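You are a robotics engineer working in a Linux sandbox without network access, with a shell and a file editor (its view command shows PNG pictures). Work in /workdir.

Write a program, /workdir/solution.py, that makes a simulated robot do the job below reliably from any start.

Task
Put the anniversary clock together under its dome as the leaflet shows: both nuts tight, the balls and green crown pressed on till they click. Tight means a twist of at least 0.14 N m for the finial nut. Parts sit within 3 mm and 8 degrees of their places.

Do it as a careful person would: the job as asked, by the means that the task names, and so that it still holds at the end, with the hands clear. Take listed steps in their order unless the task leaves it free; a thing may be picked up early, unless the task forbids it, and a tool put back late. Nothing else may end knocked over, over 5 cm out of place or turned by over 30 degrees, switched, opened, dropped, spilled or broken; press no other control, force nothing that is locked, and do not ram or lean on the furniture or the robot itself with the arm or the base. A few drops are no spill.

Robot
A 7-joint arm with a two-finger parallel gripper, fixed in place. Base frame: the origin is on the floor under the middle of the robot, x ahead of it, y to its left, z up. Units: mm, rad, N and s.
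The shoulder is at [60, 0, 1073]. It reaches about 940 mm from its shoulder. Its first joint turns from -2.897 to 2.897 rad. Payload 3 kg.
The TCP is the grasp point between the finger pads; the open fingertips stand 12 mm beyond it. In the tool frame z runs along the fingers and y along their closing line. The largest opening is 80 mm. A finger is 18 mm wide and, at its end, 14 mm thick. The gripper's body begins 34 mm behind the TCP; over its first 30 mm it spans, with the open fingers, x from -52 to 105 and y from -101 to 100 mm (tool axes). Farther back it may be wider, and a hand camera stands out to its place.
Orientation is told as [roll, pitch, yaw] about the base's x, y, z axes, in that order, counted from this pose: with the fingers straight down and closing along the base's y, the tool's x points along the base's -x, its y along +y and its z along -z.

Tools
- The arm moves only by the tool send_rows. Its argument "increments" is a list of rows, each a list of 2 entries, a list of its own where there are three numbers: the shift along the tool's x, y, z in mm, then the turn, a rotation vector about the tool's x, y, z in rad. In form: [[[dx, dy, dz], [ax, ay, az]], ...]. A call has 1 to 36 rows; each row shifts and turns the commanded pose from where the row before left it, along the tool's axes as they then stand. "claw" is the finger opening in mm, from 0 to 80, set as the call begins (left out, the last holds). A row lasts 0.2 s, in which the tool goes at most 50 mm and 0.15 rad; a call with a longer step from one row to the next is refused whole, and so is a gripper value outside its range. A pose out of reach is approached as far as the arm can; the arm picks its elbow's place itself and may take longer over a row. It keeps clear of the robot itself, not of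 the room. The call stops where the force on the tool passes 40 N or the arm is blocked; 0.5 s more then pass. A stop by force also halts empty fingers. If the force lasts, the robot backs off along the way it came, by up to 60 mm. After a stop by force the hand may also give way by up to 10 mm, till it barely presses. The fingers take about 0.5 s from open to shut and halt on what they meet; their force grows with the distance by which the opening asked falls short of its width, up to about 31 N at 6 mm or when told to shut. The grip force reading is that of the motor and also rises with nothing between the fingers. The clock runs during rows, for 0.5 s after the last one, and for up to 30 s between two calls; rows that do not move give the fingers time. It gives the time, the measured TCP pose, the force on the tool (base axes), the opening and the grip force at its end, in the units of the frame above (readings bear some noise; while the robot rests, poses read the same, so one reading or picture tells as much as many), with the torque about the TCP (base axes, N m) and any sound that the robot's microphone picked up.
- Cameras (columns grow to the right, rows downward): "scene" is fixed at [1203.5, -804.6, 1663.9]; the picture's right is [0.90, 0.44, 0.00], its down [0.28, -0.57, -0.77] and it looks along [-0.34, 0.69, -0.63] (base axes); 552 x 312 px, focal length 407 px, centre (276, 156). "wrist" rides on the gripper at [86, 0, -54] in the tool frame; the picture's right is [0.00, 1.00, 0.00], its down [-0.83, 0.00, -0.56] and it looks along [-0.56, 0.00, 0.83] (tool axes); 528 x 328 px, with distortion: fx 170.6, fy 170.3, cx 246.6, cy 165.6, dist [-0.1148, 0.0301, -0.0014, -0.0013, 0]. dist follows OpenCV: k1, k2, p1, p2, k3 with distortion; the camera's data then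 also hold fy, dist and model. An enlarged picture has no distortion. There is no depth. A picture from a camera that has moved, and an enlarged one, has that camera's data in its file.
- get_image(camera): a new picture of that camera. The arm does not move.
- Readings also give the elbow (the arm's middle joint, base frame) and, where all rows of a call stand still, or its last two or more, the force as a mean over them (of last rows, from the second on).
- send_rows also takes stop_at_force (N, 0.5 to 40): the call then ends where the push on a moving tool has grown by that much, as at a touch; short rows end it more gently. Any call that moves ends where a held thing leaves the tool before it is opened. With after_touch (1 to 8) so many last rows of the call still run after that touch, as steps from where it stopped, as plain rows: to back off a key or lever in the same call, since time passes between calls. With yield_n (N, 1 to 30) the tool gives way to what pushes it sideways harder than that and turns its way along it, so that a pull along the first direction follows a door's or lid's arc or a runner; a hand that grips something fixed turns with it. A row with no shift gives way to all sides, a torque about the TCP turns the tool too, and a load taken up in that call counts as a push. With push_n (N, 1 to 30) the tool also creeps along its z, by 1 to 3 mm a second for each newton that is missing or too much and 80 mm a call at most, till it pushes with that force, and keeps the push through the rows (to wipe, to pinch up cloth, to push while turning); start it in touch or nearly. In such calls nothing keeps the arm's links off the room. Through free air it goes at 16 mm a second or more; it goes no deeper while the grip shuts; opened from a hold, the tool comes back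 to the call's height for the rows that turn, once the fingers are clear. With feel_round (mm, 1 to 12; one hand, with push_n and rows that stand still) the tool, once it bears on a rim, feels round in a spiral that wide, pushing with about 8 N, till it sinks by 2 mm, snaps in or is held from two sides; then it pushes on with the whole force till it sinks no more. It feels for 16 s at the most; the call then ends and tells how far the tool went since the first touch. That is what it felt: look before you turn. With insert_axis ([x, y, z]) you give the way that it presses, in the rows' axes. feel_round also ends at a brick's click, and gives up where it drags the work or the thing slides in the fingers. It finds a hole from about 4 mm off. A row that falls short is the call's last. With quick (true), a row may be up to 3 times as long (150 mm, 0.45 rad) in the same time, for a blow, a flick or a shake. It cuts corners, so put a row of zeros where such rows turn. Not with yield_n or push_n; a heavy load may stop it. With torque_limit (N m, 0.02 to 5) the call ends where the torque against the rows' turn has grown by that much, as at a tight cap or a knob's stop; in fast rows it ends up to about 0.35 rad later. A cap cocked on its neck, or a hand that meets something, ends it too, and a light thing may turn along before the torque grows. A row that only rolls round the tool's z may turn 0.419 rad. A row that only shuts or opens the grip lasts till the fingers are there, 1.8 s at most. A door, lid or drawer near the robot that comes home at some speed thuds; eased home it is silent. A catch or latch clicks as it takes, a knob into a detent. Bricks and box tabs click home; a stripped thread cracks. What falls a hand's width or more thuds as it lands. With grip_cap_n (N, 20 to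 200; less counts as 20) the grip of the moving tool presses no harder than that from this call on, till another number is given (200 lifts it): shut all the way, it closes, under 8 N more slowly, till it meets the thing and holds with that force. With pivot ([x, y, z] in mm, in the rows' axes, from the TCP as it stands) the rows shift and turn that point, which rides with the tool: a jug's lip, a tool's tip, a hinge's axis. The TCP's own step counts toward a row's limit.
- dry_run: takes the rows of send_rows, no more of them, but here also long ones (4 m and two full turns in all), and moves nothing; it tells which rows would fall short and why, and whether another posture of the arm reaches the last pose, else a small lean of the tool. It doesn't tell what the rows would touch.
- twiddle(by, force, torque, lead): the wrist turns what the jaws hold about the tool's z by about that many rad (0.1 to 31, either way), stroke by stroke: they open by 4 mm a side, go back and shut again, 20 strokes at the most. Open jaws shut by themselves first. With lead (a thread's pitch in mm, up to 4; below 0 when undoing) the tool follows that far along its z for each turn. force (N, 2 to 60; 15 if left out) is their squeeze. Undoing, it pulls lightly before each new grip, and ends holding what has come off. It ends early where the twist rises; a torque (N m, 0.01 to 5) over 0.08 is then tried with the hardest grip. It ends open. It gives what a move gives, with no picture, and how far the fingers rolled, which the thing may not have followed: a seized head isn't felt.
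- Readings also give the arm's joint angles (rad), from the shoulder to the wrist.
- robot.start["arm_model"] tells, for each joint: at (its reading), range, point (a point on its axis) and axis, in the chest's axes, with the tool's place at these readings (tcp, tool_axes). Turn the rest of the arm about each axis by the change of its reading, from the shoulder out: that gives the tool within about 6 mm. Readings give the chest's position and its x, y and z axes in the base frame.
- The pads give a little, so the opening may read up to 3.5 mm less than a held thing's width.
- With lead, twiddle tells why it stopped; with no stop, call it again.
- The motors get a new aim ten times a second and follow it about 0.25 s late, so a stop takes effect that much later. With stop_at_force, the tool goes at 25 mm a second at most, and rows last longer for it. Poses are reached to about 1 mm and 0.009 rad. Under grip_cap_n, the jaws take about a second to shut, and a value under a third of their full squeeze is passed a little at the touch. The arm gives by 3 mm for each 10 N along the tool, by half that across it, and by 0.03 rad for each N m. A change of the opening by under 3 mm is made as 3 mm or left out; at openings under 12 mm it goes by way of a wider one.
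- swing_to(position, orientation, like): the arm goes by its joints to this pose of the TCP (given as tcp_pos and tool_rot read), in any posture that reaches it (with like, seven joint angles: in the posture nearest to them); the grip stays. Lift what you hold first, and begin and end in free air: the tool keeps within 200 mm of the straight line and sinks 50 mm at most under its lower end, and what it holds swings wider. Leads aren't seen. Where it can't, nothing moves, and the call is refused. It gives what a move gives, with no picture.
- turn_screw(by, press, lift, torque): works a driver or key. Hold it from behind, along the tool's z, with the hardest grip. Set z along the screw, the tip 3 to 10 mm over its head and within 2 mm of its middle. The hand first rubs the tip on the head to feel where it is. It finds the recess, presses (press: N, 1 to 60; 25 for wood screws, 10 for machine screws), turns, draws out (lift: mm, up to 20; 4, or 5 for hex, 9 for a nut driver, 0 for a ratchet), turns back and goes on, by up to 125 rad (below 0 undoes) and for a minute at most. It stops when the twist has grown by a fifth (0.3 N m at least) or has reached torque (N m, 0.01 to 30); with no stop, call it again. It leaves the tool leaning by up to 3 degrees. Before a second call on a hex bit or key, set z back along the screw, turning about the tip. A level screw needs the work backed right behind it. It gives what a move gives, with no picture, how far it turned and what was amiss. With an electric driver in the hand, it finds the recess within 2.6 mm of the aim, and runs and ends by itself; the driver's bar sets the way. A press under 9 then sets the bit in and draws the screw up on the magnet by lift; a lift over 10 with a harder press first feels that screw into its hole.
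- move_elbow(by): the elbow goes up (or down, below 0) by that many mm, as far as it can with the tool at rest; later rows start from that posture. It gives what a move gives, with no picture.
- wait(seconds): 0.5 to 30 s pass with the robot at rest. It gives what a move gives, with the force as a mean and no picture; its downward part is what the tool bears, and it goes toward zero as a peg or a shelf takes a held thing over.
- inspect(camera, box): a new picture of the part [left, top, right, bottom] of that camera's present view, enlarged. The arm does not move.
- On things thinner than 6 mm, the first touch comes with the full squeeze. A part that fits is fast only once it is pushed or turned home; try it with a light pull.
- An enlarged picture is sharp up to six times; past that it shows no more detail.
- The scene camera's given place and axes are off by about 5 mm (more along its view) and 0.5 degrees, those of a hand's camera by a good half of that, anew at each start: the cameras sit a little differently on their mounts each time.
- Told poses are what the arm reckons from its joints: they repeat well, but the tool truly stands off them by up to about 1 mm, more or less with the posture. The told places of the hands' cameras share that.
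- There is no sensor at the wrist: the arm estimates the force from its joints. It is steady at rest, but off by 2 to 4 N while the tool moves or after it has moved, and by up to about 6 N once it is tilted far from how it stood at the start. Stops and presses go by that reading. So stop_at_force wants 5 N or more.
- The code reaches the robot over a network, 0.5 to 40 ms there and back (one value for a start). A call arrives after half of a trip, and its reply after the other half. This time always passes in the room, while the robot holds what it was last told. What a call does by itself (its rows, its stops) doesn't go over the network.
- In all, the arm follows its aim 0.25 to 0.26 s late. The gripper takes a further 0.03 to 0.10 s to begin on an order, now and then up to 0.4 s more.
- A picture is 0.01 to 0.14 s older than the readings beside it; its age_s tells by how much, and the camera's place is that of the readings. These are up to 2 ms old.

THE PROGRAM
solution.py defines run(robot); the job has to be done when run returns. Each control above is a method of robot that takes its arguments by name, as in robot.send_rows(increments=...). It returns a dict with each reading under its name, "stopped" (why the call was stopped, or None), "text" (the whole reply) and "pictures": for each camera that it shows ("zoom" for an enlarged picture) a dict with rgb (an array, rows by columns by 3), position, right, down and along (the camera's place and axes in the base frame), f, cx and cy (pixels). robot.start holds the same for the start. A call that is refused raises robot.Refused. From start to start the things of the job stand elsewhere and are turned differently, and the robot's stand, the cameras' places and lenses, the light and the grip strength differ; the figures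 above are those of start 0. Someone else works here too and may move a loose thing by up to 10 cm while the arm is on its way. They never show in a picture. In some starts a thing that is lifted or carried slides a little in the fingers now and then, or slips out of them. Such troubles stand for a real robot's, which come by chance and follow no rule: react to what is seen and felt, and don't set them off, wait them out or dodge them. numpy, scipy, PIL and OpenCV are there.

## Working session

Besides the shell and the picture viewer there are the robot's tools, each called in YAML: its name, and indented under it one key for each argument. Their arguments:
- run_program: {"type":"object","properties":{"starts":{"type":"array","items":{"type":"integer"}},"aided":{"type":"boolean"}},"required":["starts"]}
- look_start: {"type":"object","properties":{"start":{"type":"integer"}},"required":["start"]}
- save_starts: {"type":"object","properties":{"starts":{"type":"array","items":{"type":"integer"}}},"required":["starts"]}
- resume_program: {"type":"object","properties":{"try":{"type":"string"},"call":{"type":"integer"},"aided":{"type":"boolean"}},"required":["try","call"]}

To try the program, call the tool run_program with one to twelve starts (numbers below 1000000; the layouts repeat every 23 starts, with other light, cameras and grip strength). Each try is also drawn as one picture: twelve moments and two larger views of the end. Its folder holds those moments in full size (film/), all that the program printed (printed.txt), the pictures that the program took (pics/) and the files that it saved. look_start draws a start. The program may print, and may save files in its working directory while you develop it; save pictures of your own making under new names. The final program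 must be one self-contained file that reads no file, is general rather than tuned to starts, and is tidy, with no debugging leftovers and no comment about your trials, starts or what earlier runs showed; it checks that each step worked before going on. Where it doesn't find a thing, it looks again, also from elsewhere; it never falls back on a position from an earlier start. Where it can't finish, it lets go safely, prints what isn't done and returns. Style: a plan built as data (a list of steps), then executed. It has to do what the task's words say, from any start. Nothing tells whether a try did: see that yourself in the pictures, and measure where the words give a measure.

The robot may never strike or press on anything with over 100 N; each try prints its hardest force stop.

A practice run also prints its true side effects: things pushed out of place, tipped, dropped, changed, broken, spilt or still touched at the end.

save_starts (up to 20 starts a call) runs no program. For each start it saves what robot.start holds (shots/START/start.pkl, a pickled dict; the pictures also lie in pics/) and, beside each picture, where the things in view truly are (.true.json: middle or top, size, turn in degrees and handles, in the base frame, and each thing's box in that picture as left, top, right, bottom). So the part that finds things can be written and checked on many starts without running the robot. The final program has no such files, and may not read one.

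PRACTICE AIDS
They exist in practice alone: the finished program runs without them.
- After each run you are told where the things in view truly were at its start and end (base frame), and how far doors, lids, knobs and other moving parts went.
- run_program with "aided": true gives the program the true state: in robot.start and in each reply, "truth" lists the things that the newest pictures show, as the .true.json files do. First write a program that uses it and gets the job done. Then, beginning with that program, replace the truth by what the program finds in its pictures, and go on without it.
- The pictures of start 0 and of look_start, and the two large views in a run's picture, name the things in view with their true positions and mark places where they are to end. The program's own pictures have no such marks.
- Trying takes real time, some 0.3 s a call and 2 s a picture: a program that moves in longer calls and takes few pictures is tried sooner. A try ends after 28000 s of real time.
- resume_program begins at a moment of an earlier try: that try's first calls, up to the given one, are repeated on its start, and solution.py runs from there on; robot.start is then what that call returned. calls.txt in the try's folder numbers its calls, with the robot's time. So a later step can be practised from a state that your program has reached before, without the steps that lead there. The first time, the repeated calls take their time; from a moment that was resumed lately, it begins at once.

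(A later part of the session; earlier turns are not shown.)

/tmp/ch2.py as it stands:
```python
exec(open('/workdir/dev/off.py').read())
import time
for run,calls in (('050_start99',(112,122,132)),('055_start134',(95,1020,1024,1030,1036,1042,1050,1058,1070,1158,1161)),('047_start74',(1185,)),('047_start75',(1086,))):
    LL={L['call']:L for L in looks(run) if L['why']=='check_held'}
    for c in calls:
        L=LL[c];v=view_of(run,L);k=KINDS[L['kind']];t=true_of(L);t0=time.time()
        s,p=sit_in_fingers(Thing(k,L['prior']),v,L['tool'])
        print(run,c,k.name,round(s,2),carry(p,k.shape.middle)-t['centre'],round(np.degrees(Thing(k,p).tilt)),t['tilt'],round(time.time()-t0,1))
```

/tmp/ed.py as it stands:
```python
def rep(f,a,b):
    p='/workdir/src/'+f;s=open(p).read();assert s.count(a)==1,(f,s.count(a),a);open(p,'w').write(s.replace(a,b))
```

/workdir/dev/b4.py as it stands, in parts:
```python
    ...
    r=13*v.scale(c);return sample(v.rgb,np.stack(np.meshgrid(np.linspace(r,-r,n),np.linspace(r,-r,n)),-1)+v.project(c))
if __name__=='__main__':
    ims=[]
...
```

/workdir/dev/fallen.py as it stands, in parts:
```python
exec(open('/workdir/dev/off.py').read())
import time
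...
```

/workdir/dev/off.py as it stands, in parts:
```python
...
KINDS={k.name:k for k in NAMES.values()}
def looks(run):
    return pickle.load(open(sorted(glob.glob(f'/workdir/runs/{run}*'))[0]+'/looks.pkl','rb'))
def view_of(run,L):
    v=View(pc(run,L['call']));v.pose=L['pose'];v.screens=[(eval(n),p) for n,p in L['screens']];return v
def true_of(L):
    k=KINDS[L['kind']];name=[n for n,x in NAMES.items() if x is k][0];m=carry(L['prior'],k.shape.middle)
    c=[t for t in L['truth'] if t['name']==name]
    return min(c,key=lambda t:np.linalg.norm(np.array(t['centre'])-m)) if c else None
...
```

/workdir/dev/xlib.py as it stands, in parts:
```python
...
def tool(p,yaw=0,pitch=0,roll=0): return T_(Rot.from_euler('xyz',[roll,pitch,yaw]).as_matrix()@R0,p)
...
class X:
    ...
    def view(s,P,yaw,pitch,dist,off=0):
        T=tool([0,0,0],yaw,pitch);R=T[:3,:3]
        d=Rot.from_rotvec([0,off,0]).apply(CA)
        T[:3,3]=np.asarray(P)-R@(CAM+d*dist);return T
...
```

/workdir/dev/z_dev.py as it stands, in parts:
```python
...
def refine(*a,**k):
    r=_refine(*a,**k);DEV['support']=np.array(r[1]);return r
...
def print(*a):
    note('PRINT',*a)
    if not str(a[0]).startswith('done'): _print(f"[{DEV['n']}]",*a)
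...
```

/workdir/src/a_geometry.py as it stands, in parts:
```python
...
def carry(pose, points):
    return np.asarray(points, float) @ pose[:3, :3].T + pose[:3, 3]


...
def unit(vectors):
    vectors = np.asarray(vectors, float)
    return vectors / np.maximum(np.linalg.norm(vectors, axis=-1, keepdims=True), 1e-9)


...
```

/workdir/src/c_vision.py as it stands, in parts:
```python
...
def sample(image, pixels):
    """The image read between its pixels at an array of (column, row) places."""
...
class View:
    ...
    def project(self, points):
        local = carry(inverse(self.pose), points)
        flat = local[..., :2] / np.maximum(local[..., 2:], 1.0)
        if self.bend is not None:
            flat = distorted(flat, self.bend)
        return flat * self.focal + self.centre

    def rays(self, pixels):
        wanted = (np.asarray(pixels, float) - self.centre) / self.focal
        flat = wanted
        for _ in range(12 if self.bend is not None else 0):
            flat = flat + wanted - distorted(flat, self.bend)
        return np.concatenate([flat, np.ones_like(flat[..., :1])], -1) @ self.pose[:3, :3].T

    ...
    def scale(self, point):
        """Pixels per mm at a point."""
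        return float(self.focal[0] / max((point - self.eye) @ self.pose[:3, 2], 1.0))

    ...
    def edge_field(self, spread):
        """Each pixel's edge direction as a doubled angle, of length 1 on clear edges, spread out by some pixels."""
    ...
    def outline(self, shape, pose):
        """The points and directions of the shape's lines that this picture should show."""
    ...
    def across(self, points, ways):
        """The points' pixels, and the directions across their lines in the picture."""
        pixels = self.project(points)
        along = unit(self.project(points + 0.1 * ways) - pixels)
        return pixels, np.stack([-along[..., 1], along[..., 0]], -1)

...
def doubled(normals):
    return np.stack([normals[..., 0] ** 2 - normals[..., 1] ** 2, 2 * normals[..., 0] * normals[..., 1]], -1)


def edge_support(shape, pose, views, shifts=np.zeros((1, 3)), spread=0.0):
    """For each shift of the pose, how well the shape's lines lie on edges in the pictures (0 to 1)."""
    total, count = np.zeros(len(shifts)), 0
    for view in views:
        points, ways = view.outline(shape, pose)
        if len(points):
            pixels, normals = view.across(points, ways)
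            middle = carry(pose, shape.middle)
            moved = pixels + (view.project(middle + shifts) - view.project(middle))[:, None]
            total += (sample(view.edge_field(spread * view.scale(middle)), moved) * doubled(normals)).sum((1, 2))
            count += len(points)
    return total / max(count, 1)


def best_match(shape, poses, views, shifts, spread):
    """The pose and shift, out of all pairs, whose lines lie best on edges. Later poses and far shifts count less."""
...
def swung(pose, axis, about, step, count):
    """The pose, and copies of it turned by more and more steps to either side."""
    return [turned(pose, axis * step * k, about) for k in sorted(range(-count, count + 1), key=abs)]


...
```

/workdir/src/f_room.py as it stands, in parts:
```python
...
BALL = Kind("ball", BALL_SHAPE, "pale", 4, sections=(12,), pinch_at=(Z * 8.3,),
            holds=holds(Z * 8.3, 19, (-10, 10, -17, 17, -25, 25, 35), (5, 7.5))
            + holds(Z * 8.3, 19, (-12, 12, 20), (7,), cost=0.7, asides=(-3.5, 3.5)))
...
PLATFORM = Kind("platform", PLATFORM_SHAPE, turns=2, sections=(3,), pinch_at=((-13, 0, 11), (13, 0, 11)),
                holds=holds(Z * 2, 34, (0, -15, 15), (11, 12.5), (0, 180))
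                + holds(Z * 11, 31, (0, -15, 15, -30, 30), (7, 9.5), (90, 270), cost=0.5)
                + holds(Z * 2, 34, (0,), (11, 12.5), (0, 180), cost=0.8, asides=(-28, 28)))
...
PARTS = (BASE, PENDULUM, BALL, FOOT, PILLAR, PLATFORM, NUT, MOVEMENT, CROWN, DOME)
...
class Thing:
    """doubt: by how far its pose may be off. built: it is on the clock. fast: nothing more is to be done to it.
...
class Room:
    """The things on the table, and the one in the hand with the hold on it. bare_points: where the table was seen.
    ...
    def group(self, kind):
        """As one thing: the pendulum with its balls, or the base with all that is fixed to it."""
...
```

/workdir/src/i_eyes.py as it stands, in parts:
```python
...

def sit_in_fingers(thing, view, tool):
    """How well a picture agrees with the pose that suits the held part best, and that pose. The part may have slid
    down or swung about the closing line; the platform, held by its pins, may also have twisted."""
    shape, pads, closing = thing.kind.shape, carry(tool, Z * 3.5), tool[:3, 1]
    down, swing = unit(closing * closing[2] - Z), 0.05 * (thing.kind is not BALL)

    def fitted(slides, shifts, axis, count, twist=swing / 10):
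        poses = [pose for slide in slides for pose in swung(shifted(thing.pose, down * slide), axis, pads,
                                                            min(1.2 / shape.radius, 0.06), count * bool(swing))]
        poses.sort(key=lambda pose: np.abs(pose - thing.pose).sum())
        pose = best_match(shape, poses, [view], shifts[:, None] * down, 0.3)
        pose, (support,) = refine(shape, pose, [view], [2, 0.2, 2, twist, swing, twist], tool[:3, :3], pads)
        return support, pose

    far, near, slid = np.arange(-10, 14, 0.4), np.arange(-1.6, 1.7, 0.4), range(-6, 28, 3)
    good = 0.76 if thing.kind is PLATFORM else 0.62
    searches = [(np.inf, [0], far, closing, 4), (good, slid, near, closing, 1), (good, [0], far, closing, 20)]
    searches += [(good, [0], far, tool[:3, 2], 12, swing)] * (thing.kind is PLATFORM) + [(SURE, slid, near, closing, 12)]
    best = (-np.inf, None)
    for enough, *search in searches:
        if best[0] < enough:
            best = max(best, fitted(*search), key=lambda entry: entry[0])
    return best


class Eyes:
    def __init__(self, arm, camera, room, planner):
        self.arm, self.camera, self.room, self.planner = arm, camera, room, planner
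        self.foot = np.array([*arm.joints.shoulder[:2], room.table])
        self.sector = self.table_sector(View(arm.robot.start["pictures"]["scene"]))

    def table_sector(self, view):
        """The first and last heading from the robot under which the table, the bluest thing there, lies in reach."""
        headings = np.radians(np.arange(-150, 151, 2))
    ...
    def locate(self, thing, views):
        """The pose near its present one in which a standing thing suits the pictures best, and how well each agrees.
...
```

View /workdir/pics/m.png

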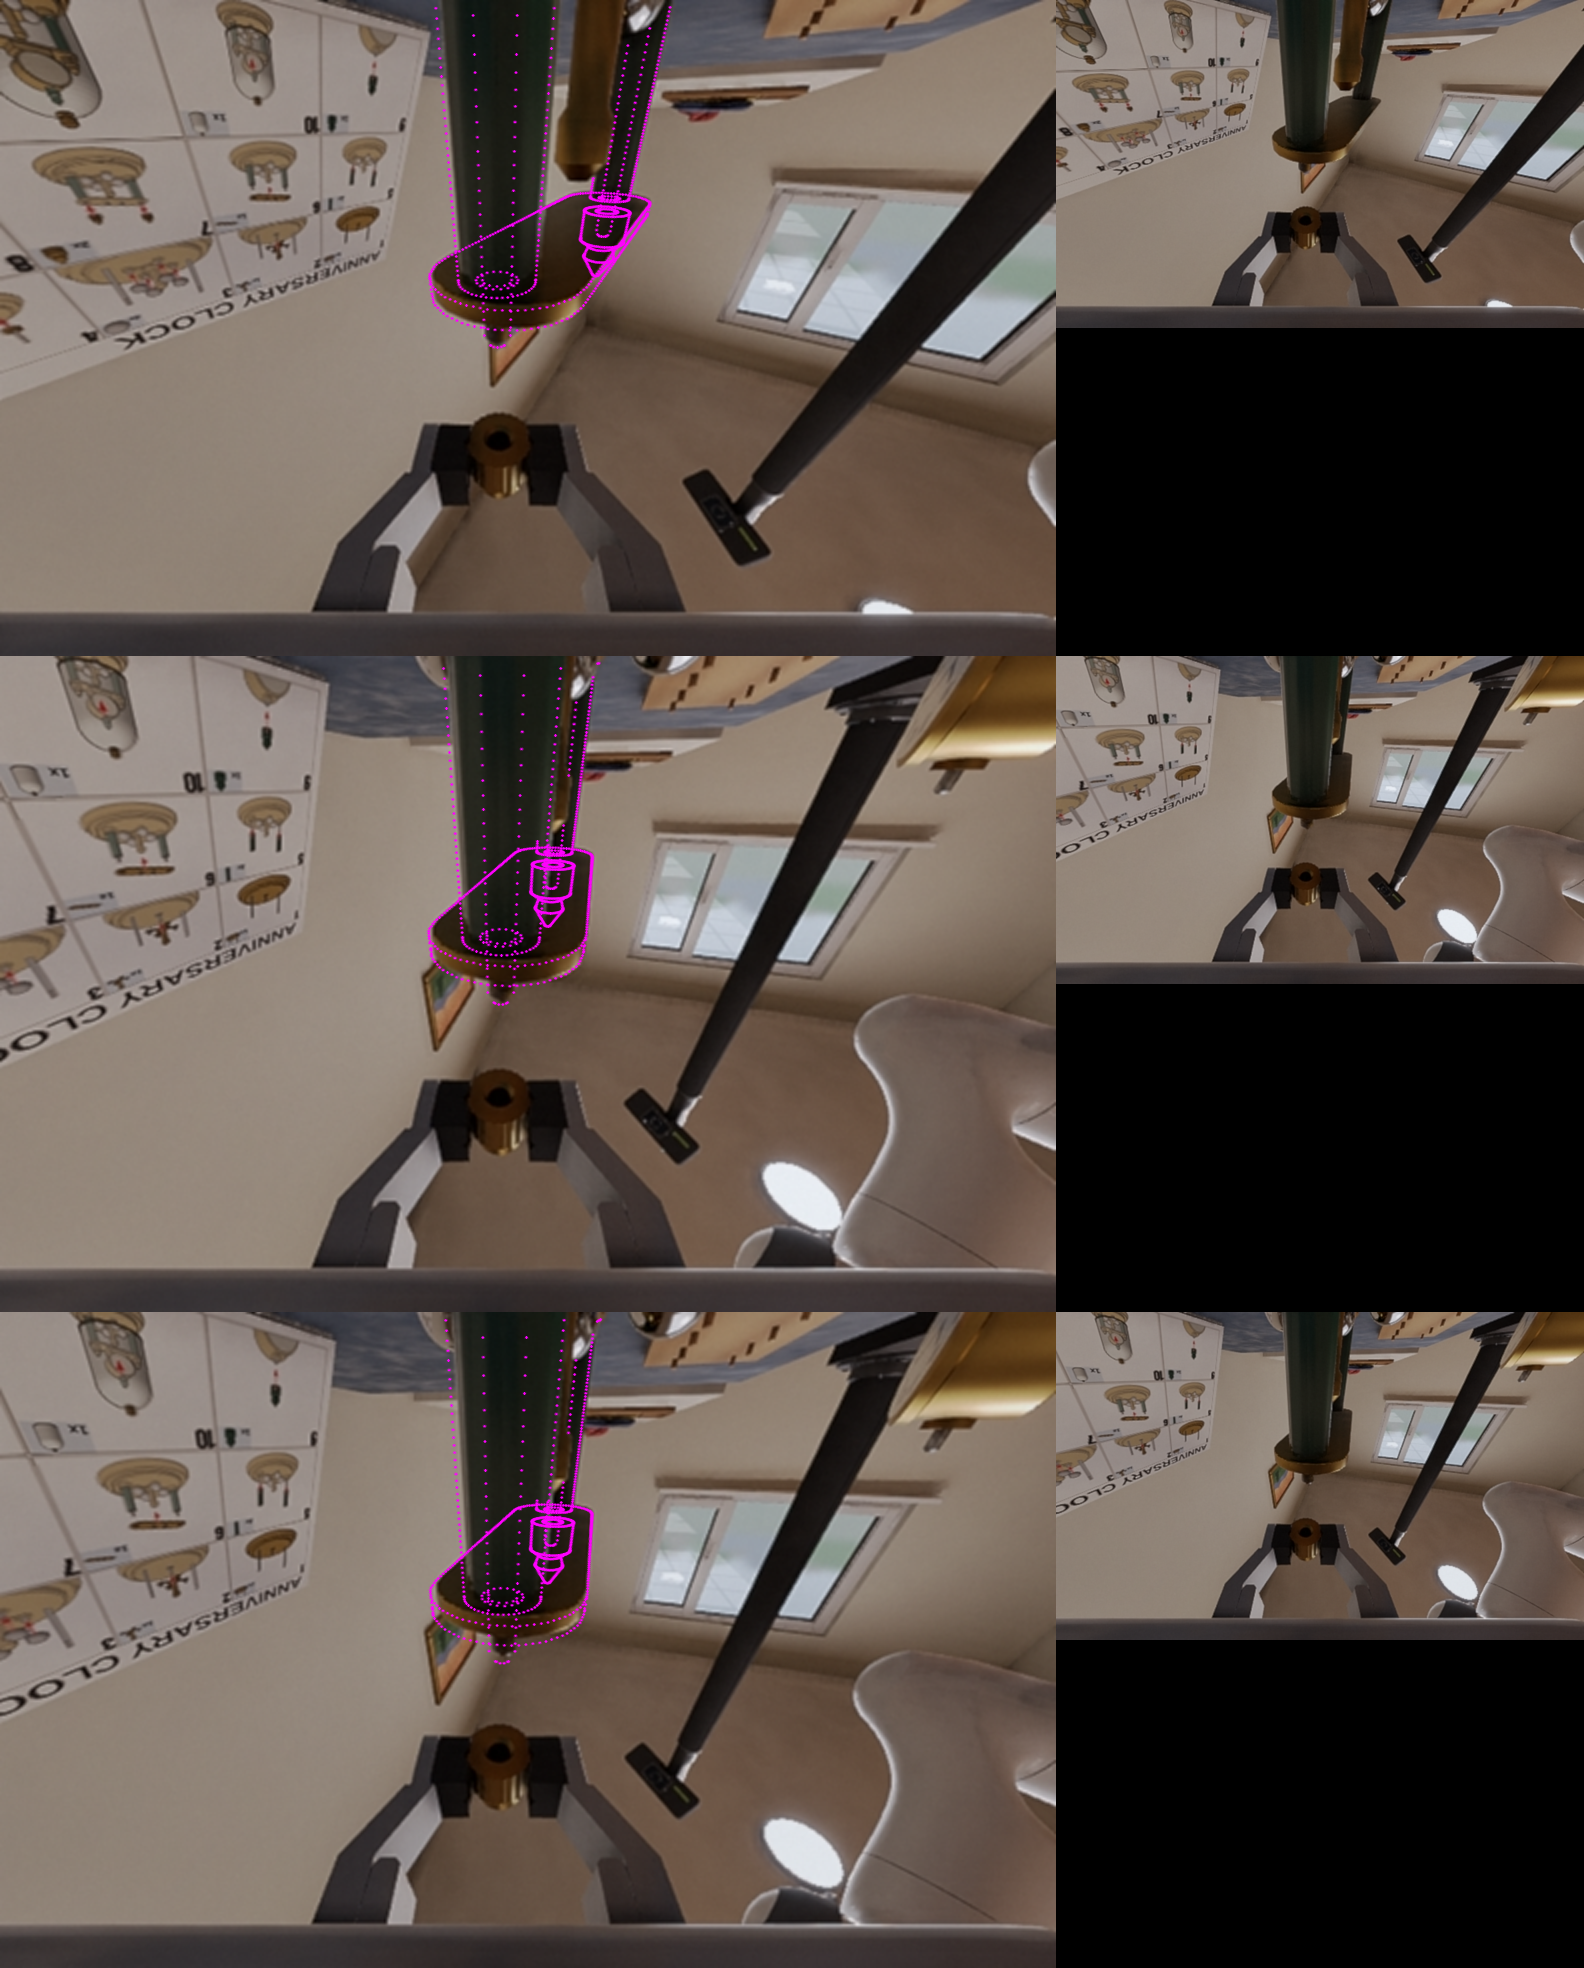

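```bash
cd /workdir && grep -n "edge_support\|best_match" src/*.py | cut -c1-170; cat src/e_camera.py | sed -n 1,90p; grep -n "^def carry" -A4 src/a_geometry.py; cat dev/aid.py | head -40
```

```text
src/c_vision.py:133:def edge_support(shape, pose, views, shifts=np.zeros((1, 3)), spread=0.0):
src/c_vision.py:147:def best_match(shape, poses, views, shifts, spread):
src/c_vision.py:150:    support = np.array([edge_support(shape, pose, views, shifts, spread) * leaning * (1 - 0.003 * rank)
src/c_vision.py:208:    return pose, [edge_support(shape, shifted(pose, slip), [view])[0] for view, slip in zip(views, slips)]
src/c_vision.py:214:    return (best_match(shape, [pose], [view], shifts, 0.2) - pose)[:3, 3]
src/e_camera.py:66:        support = sum(edge_support(finger, pose, [view], -shifts @ view.pose[:3, :3].T, 0.3)
src/h_chart.py:174:    support = np.array([edge_support(shape, pose, views, shifts, 1.0) for pose in poses])
src/h_chart.py:181:    return max(((edge_support(shape, pose, views)[0], pose) for pose in tries), key=lambda pair: pair[0])
src/i_eyes.py:22:        pose = best_match(shape, poses, [view], shifts[:, None] * down, 0.3)
src/i_eyes.py:164:            pose = best_match(shape, swung(pose, Z, thing.middle, 1.3 / shape.radius, 4 if spin else 0), views,
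src/i_eyes.py:266:            pose = best_match(shape, [part.pose], views, shifts * (1 + again, 1 + again, 1), 0.3)
src/i_eyes.py:268:            if edge_support(shape, pose, views)[0] > AGREES and (abs(height) < 1.6 or again):


# ---------------------------------------------------------------------------
# The hand's camera
# ---------------------------------------------------------------------------

class Camera:
    """Takes pictures from the hand, and learns how the camera truly sits on its mount."""

    SMALLEST_BOX = 88

    def __init__(self, robot, arm):
        self.robot, self.arm = robot, arm
        self.lens = View(robot.start["pictures"]["wrist"])
        self.mounts = [inverse(arm.pose) @ self.lens.told]
        self.error = np.eye(4)
        self.finger_sightings = []

    @property
    def mount(self):
        """The camera's told pose in the tool's frame, as a mean over all readings."""
        mounts = np.array(self.mounts)
        return frame(mounts[:, :3, 3].mean(0), Rotation.from_matrix(mounts[:, :3, :3]).mean().as_matrix())

    def tool_in(self, view):
        return view.told @ inverse(self.mount)

    def take(self, box=None):
        """The whole picture, or a box of it enlarged."""
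        if box is None:
            picture = self.robot.get_image(camera="wrist")["pictures"]["wrist"]
        else:
            picture = self.robot.inspect(camera="wrist", box=[int(edge) for edge in box])["pictures"]["zoom"]
        view = View(picture, self.error)
        if box is None:
            self.mounts.append(inverse(self.arm.pose) @ view.told)
        tool = self.tool_in(view)
        view.screens = [(PALM, tool)] + [(finger, tool @ frame(Y * side * self.arm.opening / 2))
                                         for side, finger in FINGERS.items()]
        return view

    def pixels_from(self, tool, points):
        self.lens.pose = tool @ self.mount @ self.error
        return self.lens.project(points)

    def aimed_at(self, points, border=8):
        """An enlarged picture of the part of the view that holds these points."""
        pixels = np.clip(self.pixels_from(self.arm.pose, points), 0, self.lens.size)
        low, high = pixels.min(0) - border, pixels.max(0) + border
        form = self.lens.size / self.lens.size[0]
        size = np.minimum(form * max(((high - low) / form).max(), self.SMALLEST_BOX), self.lens.size)
        corner = np.clip((low + high - size) / 2, 0, self.lens.size - size)
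        return self.take([*corner, *(corner + size)])

    def sight_fingers(self):
        """Picture the empty fingers as they now stand."""
        for side, finger in FINGER_LINES.items():
            place = frame(Y * side * self.arm.opening / 2)
            view = self.aimed_at(carry(self.arm.pose @ place, finger.hulls[0]), 20)
            view.screens = []
            self.finger_sightings.append((view, finger, self.tool_in(view) @ place))

    def find_fingers(self):
        """A first value for the mount's error: the shift that lays the fingers' lines on their edges."""
        shifts = grid(*[np.arange(-7, 7.1, 0.5)] * 2, np.arange(-9, 9.1, 0.75))
        support = sum(edge_support(finger, pose, [view], -shifts @ view.pose[:3, :3].T, 0.3)
                      for view, finger, pose in self.finger_sightings)
        self.error = self.error @ frame(shifts[np.argmax(support)])

    def calibrate(self, base_pose=np.eye(4), base_views=()):
        """Fit the mount's error, and with it the base's pose, to the edges of the fingers and the base."""
        freedom = np.array([2, 2, 2, 0.004, 0.004, 0.004, 5, 5, 5, 0.05])
        gone = np.r_[np.zeros(3), turn_between(np.eye(4), self.error), np.zeros(4)] / freedom
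        for reach in np.repeat((1.0, 0.5, 0.25), 3):
            equations = []
            for view, shape, pose in self.finger_sightings + [(view, BASE_SHAPE, base_pose) for view in base_views]:
                view.pose, loose = view.told @ self.error, shape is BASE_SHAPE
                rows, misses, weights = edge_equations(view, shape, pose, own_outline(view, shape, pose),
                                                       reach * (2 if loose else 1), view.eye, 100)
                spin = rows[:, 5] + np.cross(view.eye - pose[:3, 3], rows[:, :3])[:, 2]
                rows = np.c_[-rows @ np.kron(np.eye(2), view.pose[:3, :3]), loose * np.c_[rows[:, :3], spin]]
                equations.append((rows * freedom, misses, weights))
            step = damped_step(*joined(equations), gone)
            gone, step = gone + step, step * freedom
            self.error = self.error @ frame(step[:3], step[3:6])
            base_pose = shifted(turned(base_pose, Z * step[9]), step[6:9])
        return base_pose
33:def carry(pose, points):
34-    return np.asarray(points, float) @ pose[:3, :3].T + pose[:3, 3]
35-
36-
37-def shifted(pose, by):

NAMES={'clock base':BASE,'pendulum':PENDULUM,'pillar foot':FOOT,'clock pillar':PILLAR,'clock platform':PLATFORM,'clock movement':MOVEMENT,'glass dome':DOME,'pendulum ball':BALL,'finial nut':NUT,'clock crown':CROWN,'clock parts board':BOARD,'platform rest':REST,'clock leaflet':LEAFLET}
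def true_things(truth):
    out=[]
    for t in {(t['name'],tuple(t['centre'])):t for t in truth}.values():
        k=NAMES[t['name']];R=Rotation.from_euler('ZY',[t['yaw'],t['tilt']],degrees=True).as_matrix()
        pose=frame(np.array(t['centre'])-R@np.array([0,0,t['size'][2]/2]),R)
        if t['tilt']==0: pose[2,3]=t['foot_top_z'][0]
        if k is LEAFLET: pose=frame(t['centre'],Z*np.radians(t['yaw']))@frame(-k.shape.middle)
        out.append(Thing(k,pose))
    return out
class Traced:
    """dev: logs each call to trace.txt"""
    def __init__(s,robot):
        s.r=robot;s.start=robot.start;s.Refused=robot.Refused;s.f=open('trace.txt','w');s.n=0
        if 'wrist' not in s.start.get('pictures',{}): s.start=dict(s.start,pictures=robot.get_image(camera='wrist')['pictures'])
    def __getattr__(s,name):
        def call(**k):
            s.n+=1
            try: r=getattr(s.r,name)(**k)
            except s.Refused as e:
                s.f.write(f'{s.n} {name} REFUSED {e}\n');s.f.flush();raise
            a={x:(len(y) if x=='increments' else np.round(y,2).tolist() if isinstance(y,(list,float)) else y) for x,y in k.items()}
            skip=('clock','tcp_pos','tool_rot','force:','wrist_torque','grip_','joint','elbow','chest','stops so far','mean force')
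            extra=[l[:230] for l in r['text'].split('\n') if not l.startswith(skip)] if 'tcp_pos' in r else ''
            s.f.write(f"{s.n} {name} {a} -> {r.get('clock','')} {r.get('tcp_pos','')} {r.get('tool_rot','')} F{r.get('force','')} w{r.get('grip_width','')} q{r.get('joint angles','')} {extra}\n");s.f.flush()
            return r
        return call
```

```bash
cd /workdir && cat src/h_chart.py
```

```text
# ---------------------------------------------------------------------------
# Finding things on the table by their colours
# ---------------------------------------------------------------------------

# Each colour's tones (light, warm, green) beside the table's, and their spread.
COLOURS = {"table": ((-0.1, 0.0, 0.0), (0.3, 0.06, 0.04)),
           "pale": ((0.3, 0.27, 0.03), (0.5, 0.12, 0.04)),
           "wood": ((0.3, 0.69, 0.12), (0.25, 0.13, 0.04)),
           "brass": ((-0.3, 1.05, 0.3), (0.4, 0.3, 0.12)),
           "green": ((-0.5, 0.15, 0.37), (0.4, 0.24, 0.12))}
FARTHEST = 1040.0


def table_tones(views):
    tones = np.concatenate([view.tones[::8, ::8].reshape(-1, 3) for view in views])
    return np.median(tones[tones[:, 1] < np.percentile(tones[:, 1], 15) + 0.1], axis=0)


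def colour_shares(view, reference):
    """For each colour, how likely each pixel is to show it. Shiny parts may mirror other colours."""
    tones = view.softened(1.0) - reference.astype(np.float32)
    likely = {name: (1 + (((tones - np.float32(mean)) / np.float32(spread)) ** 2).sum(2) / 4) ** -3.5 / np.prod(spread)
              for name, (mean, spread) in COLOURS.items()}
    total = sum(likely.values())
    shares = {name: np.float32(value / total) for name, value in likely.items()}
    ground = shares["table"] + shares["wood"]
    for name in ("brass", "green"):
        shares[name] = 0.6 * shares[name] + 0.4 * (1 - ground)
    return dict(shares, any=1 - shares["table"], ground=ground)


class Chart:
    """Level maps, at any height, of the colours that some enlarged pictures show round a point of the table."""

    CELL = 3.0

    def __init__(self, views, reference, table):
        self.views, self.shares = views, [colour_shares(view, reference) for view in views]
        self.clear = [np.ones(view.rgb.shape[:2], np.float32) for view in views]
        self.covered, seen = set(), []
        for view, shares, clear in zip(views, self.shares, self.clear):
            for shape, pose in view.screens:
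                self.blank(view, clear, shape, pose)
            seen.append(view.on_plane(8 * np.argwhere((shares["table"] * clear)[::8, ::8].T > 0.7), table))
        low, high = np.percentile(np.concatenate(seen), (0.2, 99.8), axis=0).clip(-1200, 1200)
        self.origin = np.array([low[0] - 30, low[1] - 30, table])
        self.size = tuple(int((span + 60) / self.CELL) for span in (high - low)[:2])

    @staticmethod
    def blank(view, clear, shape, pose):
        for hull in shape.hulls:
            corners = cv2.convexHull(np.int32(np.clip(view.project(carry(pose, hull)), -2e4, 2e4)))
            cv2.fillConvexPoly(clear, corners, 0.0)
            cv2.polylines(clear, [corners], True, 0.0, 5)

    def cover(self, things):
        """Leave known things out of the maps, but for those that others may show on or through."""
        for thing in things:
            if thing not in self.covered and thing.kind not in (BOARD, REST, DOME):
                self.covered.add(thing)
                for view, clear in zip(self.views, self.clear):
                    view.screens.append((thing.kind.shape, thing.pose))
                    self.blank(view, clear, thing.kind.shape, thing.pose)

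    def layer(self, colour, height):
        """For each cell at this height, the share of the pictures in which it has the colour."""
        total = np.zeros((*self.size[::-1], 2), np.float32)
        for view, shares, clear in zip(self.views, self.shares, self.clear):
            corners = view.on_plane(grid([0, view.size[0]], [0, view.size[1]]), self.origin[2] + height)
            corners = np.clip((corners - self.origin)[:, :2] / self.CELL, 0, self.size).astype(int)
            (left, top), (right, bottom) = corners.min(0), corners.max(0)
            if right > left and bottom > top:
                lens = np.array([[view.focal[0], 0, view.centre[0]], [0, view.focal[1], view.centre[1]], [0, 0, 1]])
                first = self.origin + (left * self.CELL, top * self.CELL, height)
                mapping = lens @ view.pose[:3, :3].T @ np.c_[X * self.CELL, Y * self.CELL, first - view.eye]
                total[top:bottom, left:right] += cv2.warpPerspective(
                    cv2.merge([shares[colour] * clear, clear]), mapping, (int(right - left), int(bottom - top)),
                    flags=cv2.INTER_LINEAR | cv2.WARP_INVERSE_MAP)
        return total[..., 0] / np.maximum(total[..., 1], 0.5)

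    def bare_points(self):
        """Points of the table, the largest patch of its colour, that are bare for some way round."""
        patches = cv2.connectedComponents(cv2.erode(np.uint8(self.layer("table", 0) > 0.45), np.ones((3, 3))))[1]
        largest = 1 + np.argmax(np.bincount(patches.ravel(), minlength=2)[1:])
        bare = cv2.erode(np.uint8(patches == largest), np.ones((23, 23)), borderValue=0)
        return self.origin + np.argwhere(bare[::10, ::10].T) @ np.array([X, Y]) * 10 * self.CELL

    def stencil(self, kind, pose, height):
        """Weights for the cells in the shape's section at this height, and for those in a band round it."""
        cells = int(kind.shape.radius / self.CELL) + 5
        steps = np.arange(-cells, cells + 1) * self.CELL
        points = grid(steps, steps, [height])
        if kind is DOME:
            outside = np.abs(np.hypot(*points.T[:2]) - DOME_SHAPE.high[0] + 1) - 2
        elif kind is LEAFLET:
            along, behind, _ = carry(inverse(pose), points).T
            outside = np.where(behind < 15, np.maximum(np.abs(along) - LEAFLET_SHAPE.high[0], -behind), np.inf)
        else:
            outside = kind.shape.outside(pose, points)
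        return [np.float32(zone / max(zone.sum(), 1)).reshape(len(steps), -1).T
                for zone in (outside < 0, (outside > 3) & (outside < 10))]

    def sites(self, kind, rests, boards):
        """The likeliest places for things of this kind, each as how well its colour fits and the poses worth a try."""
        colours = kind.colour, "ground" if kind.holds and kind.colour != "any" else "table"
        cells = grid(*[np.arange(size) * self.CELL for size in self.size], [BOARD_TOP / 2]) + self.origin
        on_board = np.zeros(self.size[::-1], bool)
        for board in boards:
            on_board |= (BOARD_SHAPE.outside(board.pose, cells, 0) < 0).reshape(self.size).T

        @functools.cache
        def layer(colour, height):
            low = self.layer(colour, height)
            return np.where(on_board, self.layer(colour, height + BOARD_TOP), low) if boards else low

        choices, maps = [], []
        for rest in rests:
            for poses in yaw_groups(kind, rest):
                pose = poses[len(poses) // 2]
                top = Thing(kind, pose).corners[:, 2].max()
                heights = (kind.sections * (rest is UPRIGHT)
                           or ([8] if top < 25 else [3, round(0.5 * top), round(0.9 * top)]))
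                maps.append(sum(cv2.filter2D(layer(colour, height), -1, weights, borderType=cv2.BORDER_CONSTANT)
                                for height in heights
                                for colour, weights in zip(colours, self.stencil(kind, pose, height))) / len(heights) - 1)
                choices.append(poses)
        maps = np.array(maps)
        best, found = maps.max(0), []
        while len(found) < kind.count + 4 and best.max() > 0.55 * (found[kind.count - 1][0] if len(found) >= kind.count else 0.1):
            row, column = np.unravel_index(np.argmax(best), best.shape)
            place = self.origin + np.array([column, row, 0]) * self.CELL
            fits = maps[:, max(row - 1, 0):row + 2, max(column - 1, 0):column + 2].max((1, 2))
            found.append((best[row, column], [shifted(pose, place) for poses, fit in zip(choices, fits)
                                              if fit > 0.8 * fits.max() for pose in poses]))
            cv2.circle(best, (int(column), int(row)), int(max(0.8 * kind.shape.radius, 15) / self.CELL), -1.0, -1)
        return found

    def views_of(self, thing):
        """The pictures that show most of a thing, and how many whole pictures of it they come to."""
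        points = carry(thing.pose, thing.kind.shape.skin[::7])
        shares = np.array([(view.shows(view.project(points)) * sample(clear, view.project(points))).mean()
                           for view, clear in zip(self.views, self.clear)])
        order = np.argsort(-shares * [view.scale(thing.middle) ** 0.3 for view in self.views])
        order = order[(np.cumsum(shares[order]) < 3.2) & (shares[order] > 0.3 * shares.max())]
        return [self.views[index] for index in order], shares[order].sum()


def yaw_groups(kind, rest):
    """A resting thing's poses at all its different headings, in groups that look much alike from afar."""
    turns = kind.turns if rest is UPRIGHT else 1
    if turns == ROUND:
        return [[resting(kind.shape, rest)]]
    reach = np.linalg.norm(Thing(kind, resting(kind.shape, rest)).corners[:, :2], axis=1).max()
    groups = int(np.clip(reach / 2, 12, 60) / turns + 0.5)
    steps = groups * int(np.ceil(2 * np.pi * max(reach, 15) / (5 * turns * groups)))
    return np.reshape([resting(kind.shape, frame(turn=Z * 2 * np.pi * k / (turns * steps)) @ rest)
                       for k in range(steps)], (groups, -1, 4, 4))


def props_under(part, things):
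    """The board or the rest, where the part may lie on it."""
    return [prop for prop in things if prop.kind in (BOARD, REST) and part.kind.pinch_at
            and distance_from(prop, [part.middle])[0] < part.kind.shape.radius + 3]


def identify(kind, poses, views, props):
    """The pose, near one of the given ones or on a prop above it, that suits the edges best, and how well."""
    shape = kind.shape
    loose = 1.0 * (bool(props) and kind is PLATFORM)
    lifts = np.arange(0, 20, 3.0) if loose else [0] + [BOARD_TOP for prop in props if prop.kind is BOARD]
    shifts = np.concatenate([flat_grid(6 + 0.15 * min(shape.radius, 50), 1.5) + Z * lift for lift in lifts])
    support = np.array([edge_support(shape, pose, views, shifts, 1.0) for pose in poses])
    tries = []
    for row in np.argsort(-support.max(1))[:3]:
        pose = shifted(poses[row], shifts[np.argmax(support[row])])
        spin = 0.1 * (kind.turns < ROUND or pose[2, 2] < 0.9)
        tries.append(refine(shape, pose, views, [3, 3, 4 * loose, 0.2 * loose, 0.2 * loose, spin],
                            reaches=(4.0, 2.0, 1.0, 0.6)[1 - int(loose or kind is LEAFLET):], worth=25)[0])
    return max(((edge_support(shape, pose, views)[0], pose) for pose in tries), key=lambda pair: pair[0])


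def candidates(chart, kind, room):
    """Things of this kind that the chart may show, each with a score from its colour and its edges."""
    found, rests = [], kind.rests + kind.falls * any(lost.kind is kind for lost in room.lost)
    for fit, poses in chart.sites(kind, rests, room.all(BOARD)):
        guess = Thing(kind, poses[0])
        views, sightings = chart.views_of(guess)
        support, pose = identify(kind, poses, views, props_under(guess, room.standing()))
        thing = Thing(kind, pose, doubt=GLIMPSED)
        mistakes = sum(other.kind is kind and gap(other.middle, thing.middle) < 6 for other in room.mistaken)
        if not kind.holds or gap(thing.middle, (0, 0)) < FARTHEST:
            found.append((support * min(sightings, 2) / 2 + fit - 0.3 * mistakes, thing))
    return found


def overlap(first, second):
    """Whether two things would stand in one another."""
    small, large = sorted((first, second), key=lambda thing: thing.kind.shape.radius)
    if gap(small.middle, large.middle) < 12 and not {small.kind, large.kind} & {BOARD, REST}:
        return True
    return (large.kind.shape.outside(large.pose, carry(small.pose, small.kind.shape.skin)) < -1).mean() > 0.15


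SEARCH_ROUNDS = ((LEAFLET, BASE, BOARD, DOME), (REST, MOVEMENT), (PLATFORM, PENDULUM, PILLAR), (CROWN, NUT, FOOT, BALL))


def search(chart, room, wanted, least):
    """Add to the room what it lacks of the wanted kinds and scores well enough in the chart, large things first."""
    for kinds in SEARCH_ROUNDS:
        chart.cover(room.standing())
        found = [entry for kind in room.missing(kinds) if kind in wanted for entry in candidates(chart, kind, room)]
        for score, thing in sorted(found, key=lambda entry: -entry[0]):
            if score > least and room.missing([thing.kind]) and not any(overlap(thing, other) for other in room.standing()):
                room.things.append(thing)
```

```bash
cd /workdir && cp src/c_vision.py /tmp/c_vision_old.py && cat > /tmp/e3.py <<'E'
exec(open('/tmp/ed.py').read())
rep('c_vision.py','''    def rays(self, pixels):''','''    def project_shifted(self, points, shifts):
        """The points' pixels under each of many shifts, in a picture without distortion."""
        lens = np.array([[self.focal[0], 0, self.centre[0]], [0, self.focal[1], self.centre[1]], [0, 0, 1]]) @ self.pose[:3, :3].T
        u, v, depth = np.float32(lens @ (points - self.eye).T)[:, None] + np.float32(lens @ shifts.T)[..., None]
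        depth = np.maximum(depth, 1)
        return np.dstack([u / depth, v / depth])

    def rays(self, pixels):''')
rep('c_vision.py','''            pixels, normals = view.across(points, ways)
            middle = carry(pose, shape.middle)
            moved = pixels + (view.project(middle + shifts) - view.project(middle))[:, None]
            total += (sample(view.edge_field(spread * view.scale(middle)), moved) * doubled(normals)).sum((1, 2))
''','''            edges = sample(view.edge_field(spread * view.scale(carry(pose, shape.middle))), view.project_shifted(points, shifts))
            total += edges.reshape(len(shifts), -1) @ np.float32(doubled(view.across(points, ways)[1])).ravel()
''')
E
python3 /tmp/e3.py; cat > /tmp/b2.py <<'E'
exec(open('/workdir/dev/off.py').read())
import time,collections,random
new_support=edge_support
g={};src=open('/tmp/c_vision_old.py').read();a=src.index('def edge_support');b=src.index('def best_match');exec(src[a:b].replace('def edge_support','def old_support'))
def thing_of(L):
    k=KINDS[L['kind']]
    if L['members']:
        r=Room();r.things=[Thing(KINDS[n],p,built=True) for n,p in L['members']]
        return r.group(k)
    return Thing(k,L['prior'],built=L['built'])
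def run_locate(run,Ls,f):
    global edge_support
    edge_support=f
    e=Eyes.__new__(Eyes);e.room=Room();e.room.table=Ls[0]['table'];th=thing_of(Ls[0]);t=true_of(Ls[0]);k=KINDS[Ls[0]['kind']]
    if t is None: return None
    views=[view_of(run,L) for L in Ls];views=[v for v in views if len(v.outline(th.looks,th.pose)[0])>25]
    if not views: return None
    t0=time.process_time();p,s=e.locate(th,views)
    return carry(p,k.shape.middle)-t['centre'],np.mean(s),time.process_time()-t0,carry(th.pose,k.shape.middle)-t['centre']
if __name__=='__main__':
  D=collections.defaultdict(list)
  runs=sorted(os.path.basename(os.path.dirname(f)) for f in glob.glob('/workdir/runs/05[56]*/looks.pkl'))
  for run in runs[int(sys.argv[1])::2]:
    LL=looks(run);random.seed(1)
    single={};n=0
    # single-view looks are those made at the hover pose
    for i,L in enumerate(LL):
        if L['why']!='measure': continue
        twins=[M for M in LL[max(i-8,0):i+9] if M is not L and M['why']=='measure' and M['kind']==L['kind'] and np.allclose(M['prior'],L['prior'])]
        if twins and twins[0]['call']<L['call']: continue
        Ls=[L]+twins
        if not (L['members'] and len(Ls)==1) and random.random()>0.2: continue
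        o=run_locate(run,Ls,old_support);w=run_locate(run,Ls,new_support)
        if o is None or np.hypot(*o[3][:2])>12: continue
        eo,en=np.hypot(*o[0][:2]),np.hypot(*w[0][:2]);D[L['kind'],len(Ls)].append((eo,en,o[1],w[1],o[2],w[2]))
        if abs(eo-en)>0.8 or en>3: print(run,L['call'],L['kind'],len(Ls),'prior',o[3],'old',o[0],round(o[1],2),'new',w[0],round(w[1],2),flush=True)
  for k,v in sorted(D.items()): print(k,len(v),np.mean(v,0).round(3),np.max(v,0)[:2])
E
(OMP_NUM_THREADS=1 timeout 560 python3 /tmp/b2.py 0 > /tmp/o0 2>&1 & OMP_NUM_THREADS=1 timeout 560 python3 /tmp/b2.py 1 > /tmp/o1 2>&1; wait); cat /tmp/o0 /tmp/o1
```

```text
055_start126 532 dome 1 prior [-3.08  2.15 -0.84] old [-1.6   1.29 -1.47] 0.76 new [-0.75  0.79 -1.74] 0.76
055_start126 582 base 1 prior [-0.43 -0.33 -1.22] old [ 0.65 -1.5  -1.41] 0.66 new [-0.54 -0.45  0.06] 0.7
055_start126 647 dome 1 prior [-1.6   1.29 -1.47] old [-4.61  1.14 -1.17] 0.8 new [-4.49  1.16 -1.2 ] 0.8
055_start134 858 base 1 prior [-0.04 -0.09 -1.28] old [-0.85  1.46 -0.61] 0.73 new [-0.04  0.41 -0.74] 0.79
056_start140 690 base 1 prior [ 0.18 -1.36  0.03] old [ 1.64 -6.51  0.06] 0.3 new [ 1.09 -0.2  -1.06] 0.84
056_start140 698 base 1 prior [ 0.64 -3.51  0.06] old [  1.53 -11.33   0.  ] 0.07 new [ 0.79 -0.02 -0.88] 0.84
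('ball', 1) 5 [1.35 1.35 0.61 0.61 0.05 0.04] [1.56 1.56]
('ball', 2) 8 [0.91 0.82 0.6  0.62 0.12 0.12] [1.42 1.42]
('base', 1) 73 [1.1  0.85 0.7  0.72 0.34 0.26] [11.44  2.2 ]
('base', 2) 10 [0.71 0.71 0.73 0.73 0.8  0.6 ] [1.7 1.7]
('crown', 1) 2 [1.06 1.06 0.8  0.8  0.1  0.08] [1.17 1.17]
('crown', 2) 1 [0.07 0.07 0.78 0.78 0.27 0.22] [0.07 0.07]
('dome', 1) 2 [3.4  2.86 0.78 0.78 0.06 0.05] [4.75 4.64]
('foot', 1) 3 [1.35 1.35 0.82 0.82 0.05 0.04] [1.89 1.89]
('foot', 2) 1 [1.79 1.79 0.88 0.88 0.12 0.11] [1.79 1.79]
('movement', 1) 3 [1.08 1.07 0.73 0.73 0.18 0.13] [2.35 2.34]
('movement', 2) 2 [0.49 0.64 0.67 0.7  0.42 0.3 ] [0.69 0.71]
('nut', 1) 1 [0.87 0.87 0.71 0.71 0.11 0.09] [0.87 0.87]
('nut', 2) 5 [0.66 0.66 0.65 0.65 0.27 0.2 ] [1.24 1.24]
('pendulum', 1) 33 [0.84 0.84 0.54 0.54 0.28 0.21] [1.42 1.42]
('pendulum', 2) 12 [0.73 0.73 0.58 0.58 0.6  0.46] [1.2 1.2]
('pillar', 1) 11 [0.82 0.82 0.75 0.75 0.05 0.04] [1.68 1.68]
('pillar', 2) 4 [0.73 0.73 0.8  0.8  0.13 0.12] [0.96 0.96]
('platform', 1) 2 [0.37 0.37 0.82 0.82 0.14 0.11] [0.69 0.69]
('platform', 2) 1 [0.53 0.61 0.84 0.84 0.3  0.22] [0.53 0.61]
('rest', 2) 1 [1.36 1.36 0.82 0.82 0.35 0.23] [1.36 1.36]
055_start132 528 dome 1 prior [-1.2   0.44 -0.65] old [-4.3  -2.12 -1.01] 0.87 new [-3.72 -1.85 -1.24] 0.87
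055_start132 698 dome 1 prior [-2.42  0.12 -1.5 ] old [-3.52  2.26 -0.78] 0.9 new [-0.91  2.12 -1.65] 0.89
056_start139 650 base 1 prior [ 0.44  0.78 -0.96] old [ 6.28 -0.65 -1.49] 0.35 new [-0.66  0.89 -1.28] 0.77
056_start139 764 base 1 prior [ 0.57  1.05 -1.04] old [ 6.23  0.17 -1.55] 0.39 new [-1.34  1.09 -0.96] 0.79
056_start139 772 base 1 prior [ 2.23  1.17 -1.55] old [ 9.43 -0.03 -1.27] 0.26 new [-1.96  1.34 -1.11] 0.79
056_start139 780 base 1 prior [ 9.43 -0.03 -1.27] old [17.41  0.41 -1.47] 0.26 new [ 0.09  1.23 -1.6 ] 0.77
056_start141 621 base 1 prior [ 1.18 -0.74 -1.3 ] old [ 2.22 -1.63 -0.84] 0.69 new [ 1.53 -1.03 -0.13] 0.71
('ball', 1) 3 [1.32 1.1  0.69 0.7  0.05 0.04] [1.79 1.79]
('ball', 2) 5 [0.9  0.9  0.74 0.74 0.12 0.12] [1.42 1.42]
('base', 1) 97 [1.25 0.89 0.75 0.77 0.34 0.26] [17.41  2.37]
('base', 2) 16 [0.81 0.81 0.78 0.78 0.83 0.62] [1.46 1.46]
('board', 1) 1 [0.39 0.36 0.76 0.76 0.16 0.12] [0.39 0.36]
('crown', 1) 3 [1.   1.   0.84 0.84 0.11 0.09] [1.86 1.86]
('crown', 2) 2 [1.19 1.19 0.81 0.81 0.25 0.2 ] [1.29 1.29]
('dome', 1) 2 [4.49 3.23 0.88 0.88 0.05 0.05] [4.8  4.16]
('dome', 2) 2 [1.64 1.46 0.81 0.82 0.14 0.13] [1.65 1.67]
('foot', 1) 2 [1.27 1.27 0.89 0.89 0.04 0.04] [1.52 1.52]
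('foot', 2) 2 [1.14 1.14 0.93 0.93 0.12 0.12] [1.26 1.26]
('movement', 1) 9 [1.33 1.33 0.83 0.83 0.18 0.14] [2.61 2.61]
('movement', 2) 8 [0.92 0.92 0.79 0.79 0.4  0.29] [1.43 1.43]
('nut', 1) 2 [0.56 0.56 0.66 0.66 0.11 0.09] [0.73 0.73]
('nut', 2) 5 [1.   1.   0.69 0.69 0.26 0.2 ] [1.33 1.33]
('pendulum', 1) 31 [0.82 0.82 0.62 0.62 0.27 0.21] [1.7 1.7]
('pendulum', 2) 10 [0.74 0.74 0.64 0.64 0.59 0.45] [1.36 1.36]
('pillar', 1) 4 [0.71 0.71 0.88 0.88 0.06 0.05] [1.47 1.47]
('pillar', 2) 9 [0.84 0.85 0.89 0.89 0.14 0.12] [1.34 1.34]
('platform', 1) 1 [0.82 0.82 0.85 0.85 0.14 0.1 ] [0.82 0.82]
```

```bash
cd /workdir && OMP_NUM_THREADS=1 python3 /tmp/ch2.py; cp src/i_eyes.py /tmp/i_eyes_slid.py; cat > /tmp/e4.py <<'E'
s=open('/workdir/src/i_eyes.py').read()
a=s.index("def sit_in_fingers");b=s.index("class Eyes:")
s=s[:a]+'''def sit_in_fingers(thing, view, tool):
    """How well a picture agrees with the pose that suits the held part best, and that pose. The part may have slid
    down or swung about the closing line; the platform, held by its pins, may also have twisted."""
    shape, pads, closing = thing.kind.shape, carry(tool, Z * 3.5), tool[:3, 1]
    slides = np.arange(-10, 14 + 14 * (shape.radius > 40), 0.4)[:, None] * unit(closing * closing[2] - Z)
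    swing, best = 0.05 * (thing.kind is not BALL), (-np.inf, None)
    searches = [(closing, 4, swing / 10), (closing, 20, swing / 10)] if swing else [(closing, 0, 0.0)]
    for axis, count, twist in searches + [(tool[:3, 2], 12, swing)] * (thing.kind is PLATFORM):
        pose = best_match(shape, swung(thing.pose, axis, pads, min(1.2 / shape.radius, 0.06), count), [view], slides, 0.3)
        pose, (support,) = refine(shape, pose, [view], [2, 0.2, 2, twist, swing, twist], tool[:3, :3], pads)
        best = max(best, (support, pose), key=lambda entry: entry[0])
        if support > (0.76 if thing.kind is PLATFORM else 0.62):
            break
    return best


'''+s[b:]
open('/workdir/src/i_eyes.py','w').write(s)
E
python3 /tmp/e4.py; echo; OMP_NUM_THREADS=1 python3 /tmp/ch2.py; python3 -c "
exec(open('/workdir/dev/off.py').read())
print({k.name:round(k.shape.radius) for k in PARTS})"
```

```text
050_start99 112 pendulum 0.43 [ 1.15 -0.04 -0.33] 0 1 3.8
050_start99 122 pendulum 0.36 [ 0.23 -0.33 -0.53] 1 2 3.8
050_start99 132 pendulum 0.4 [1.6  0.07 0.26] 2 1 3.8
055_start134 95 ball 0.18 [-6.09 -7.79 49.51] 0 43 0.1
055_start134 1020 movement 0.62 [ 0.5   0.45 -0.68] 0 1 0.3
055_start134 1024 movement 0.61 [ 0.69  0.21 -0.18] 1 2 0.6
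055_start134 1030 movement 0.64 [ 0.53  0.09 -0.38] 2 2 0.3
055_start134 1036 movement 0.59 [-0.56 -0.77  0.04] 3 3 0.6
055_start134 1042 movement 0.56 [ 0.06 -0.16  0.61] 12 23 0.5
055_start134 1050 movement 0.56 [ 0.    0.4  -0.24] 0 19 0.5
055_start134 1058 movement 0.57 [0.54 0.26 0.53] 1 21 0.5
055_start134 1070 movement 0.57 [-0.31  0.36  0.59] 3 17 0.5
055_start134 1158 dome 0.59 [-1.08  0.1  -0.46] 0 0 0.6
055_start134 1161 dome 0.62 [-1.44 -0.22 -0.2 ] 1 1 0.6
047_start74 1185 dome 0.67 [-0.14 -0.01  0.03] 0 0 0.1
047_start75 1086 dome 0.69 [-0.49  0.66  1.16] 1 0 0.1

050_start99 112 pendulum 0.42 [ 1.18 -0.03 -0.33] 0 1 0.6
050_start99 122 pendulum 0.37 [ 0.55 -0.22 -0.32] 0 2 0.7
050_start99 132 pendulum 0.4 [1.85 0.12 0.41] 2 1 0.6
055_start134 95 ball 0.18 [-6.09 -7.79 49.51] 0 43 0.0
055_start134 1020 movement 0.62 [ 0.5   0.45 -0.68] 0 1 0.1
055_start134 1024 movement 0.61 [ 0.69  0.21 -0.18] 1 2 0.4
055_start134 1030 movement 0.64 [ 0.5   0.1  -0.41] 2 2 0.1
055_start134 1036 movement 0.59 [-0.59 -0.74 -0.06] 3 3 0.4
055_start134 1042 movement 0.56 [ 0.06 -0.16  0.61] 12 23 0.3
055_start134 1050 movement 0.56 [ 0.    0.4  -0.24] 0 19 0.3
055_start134 1058 movement 0.57 [0.54 0.26 0.53] 1 21 0.3
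055_start134 1070 movement 0.57 [-0.31  0.36  0.59] 3 17 0.3
055_start134 1158 dome 0.59 [-1.08  0.1  -0.46] 0 0 0.4
055_start134 1161 dome 0.62 [-1.45 -0.22 -0.24] 1 1 0.4
047_start74 1185 dome 0.67 [-0.14 -0.01  0.03] 0 0 0.1
047_start75 1086 dome 0.69 [-0.49  0.66  1.16] 1 0 0.1
{'base': 102, 'pendulum': 43, 'ball': 10, 'foot': 12, 'pillar': 32, 'platform': 60, 'nut': 18, 'movement': 50, 'crown': 18, 'dome': 139}
```

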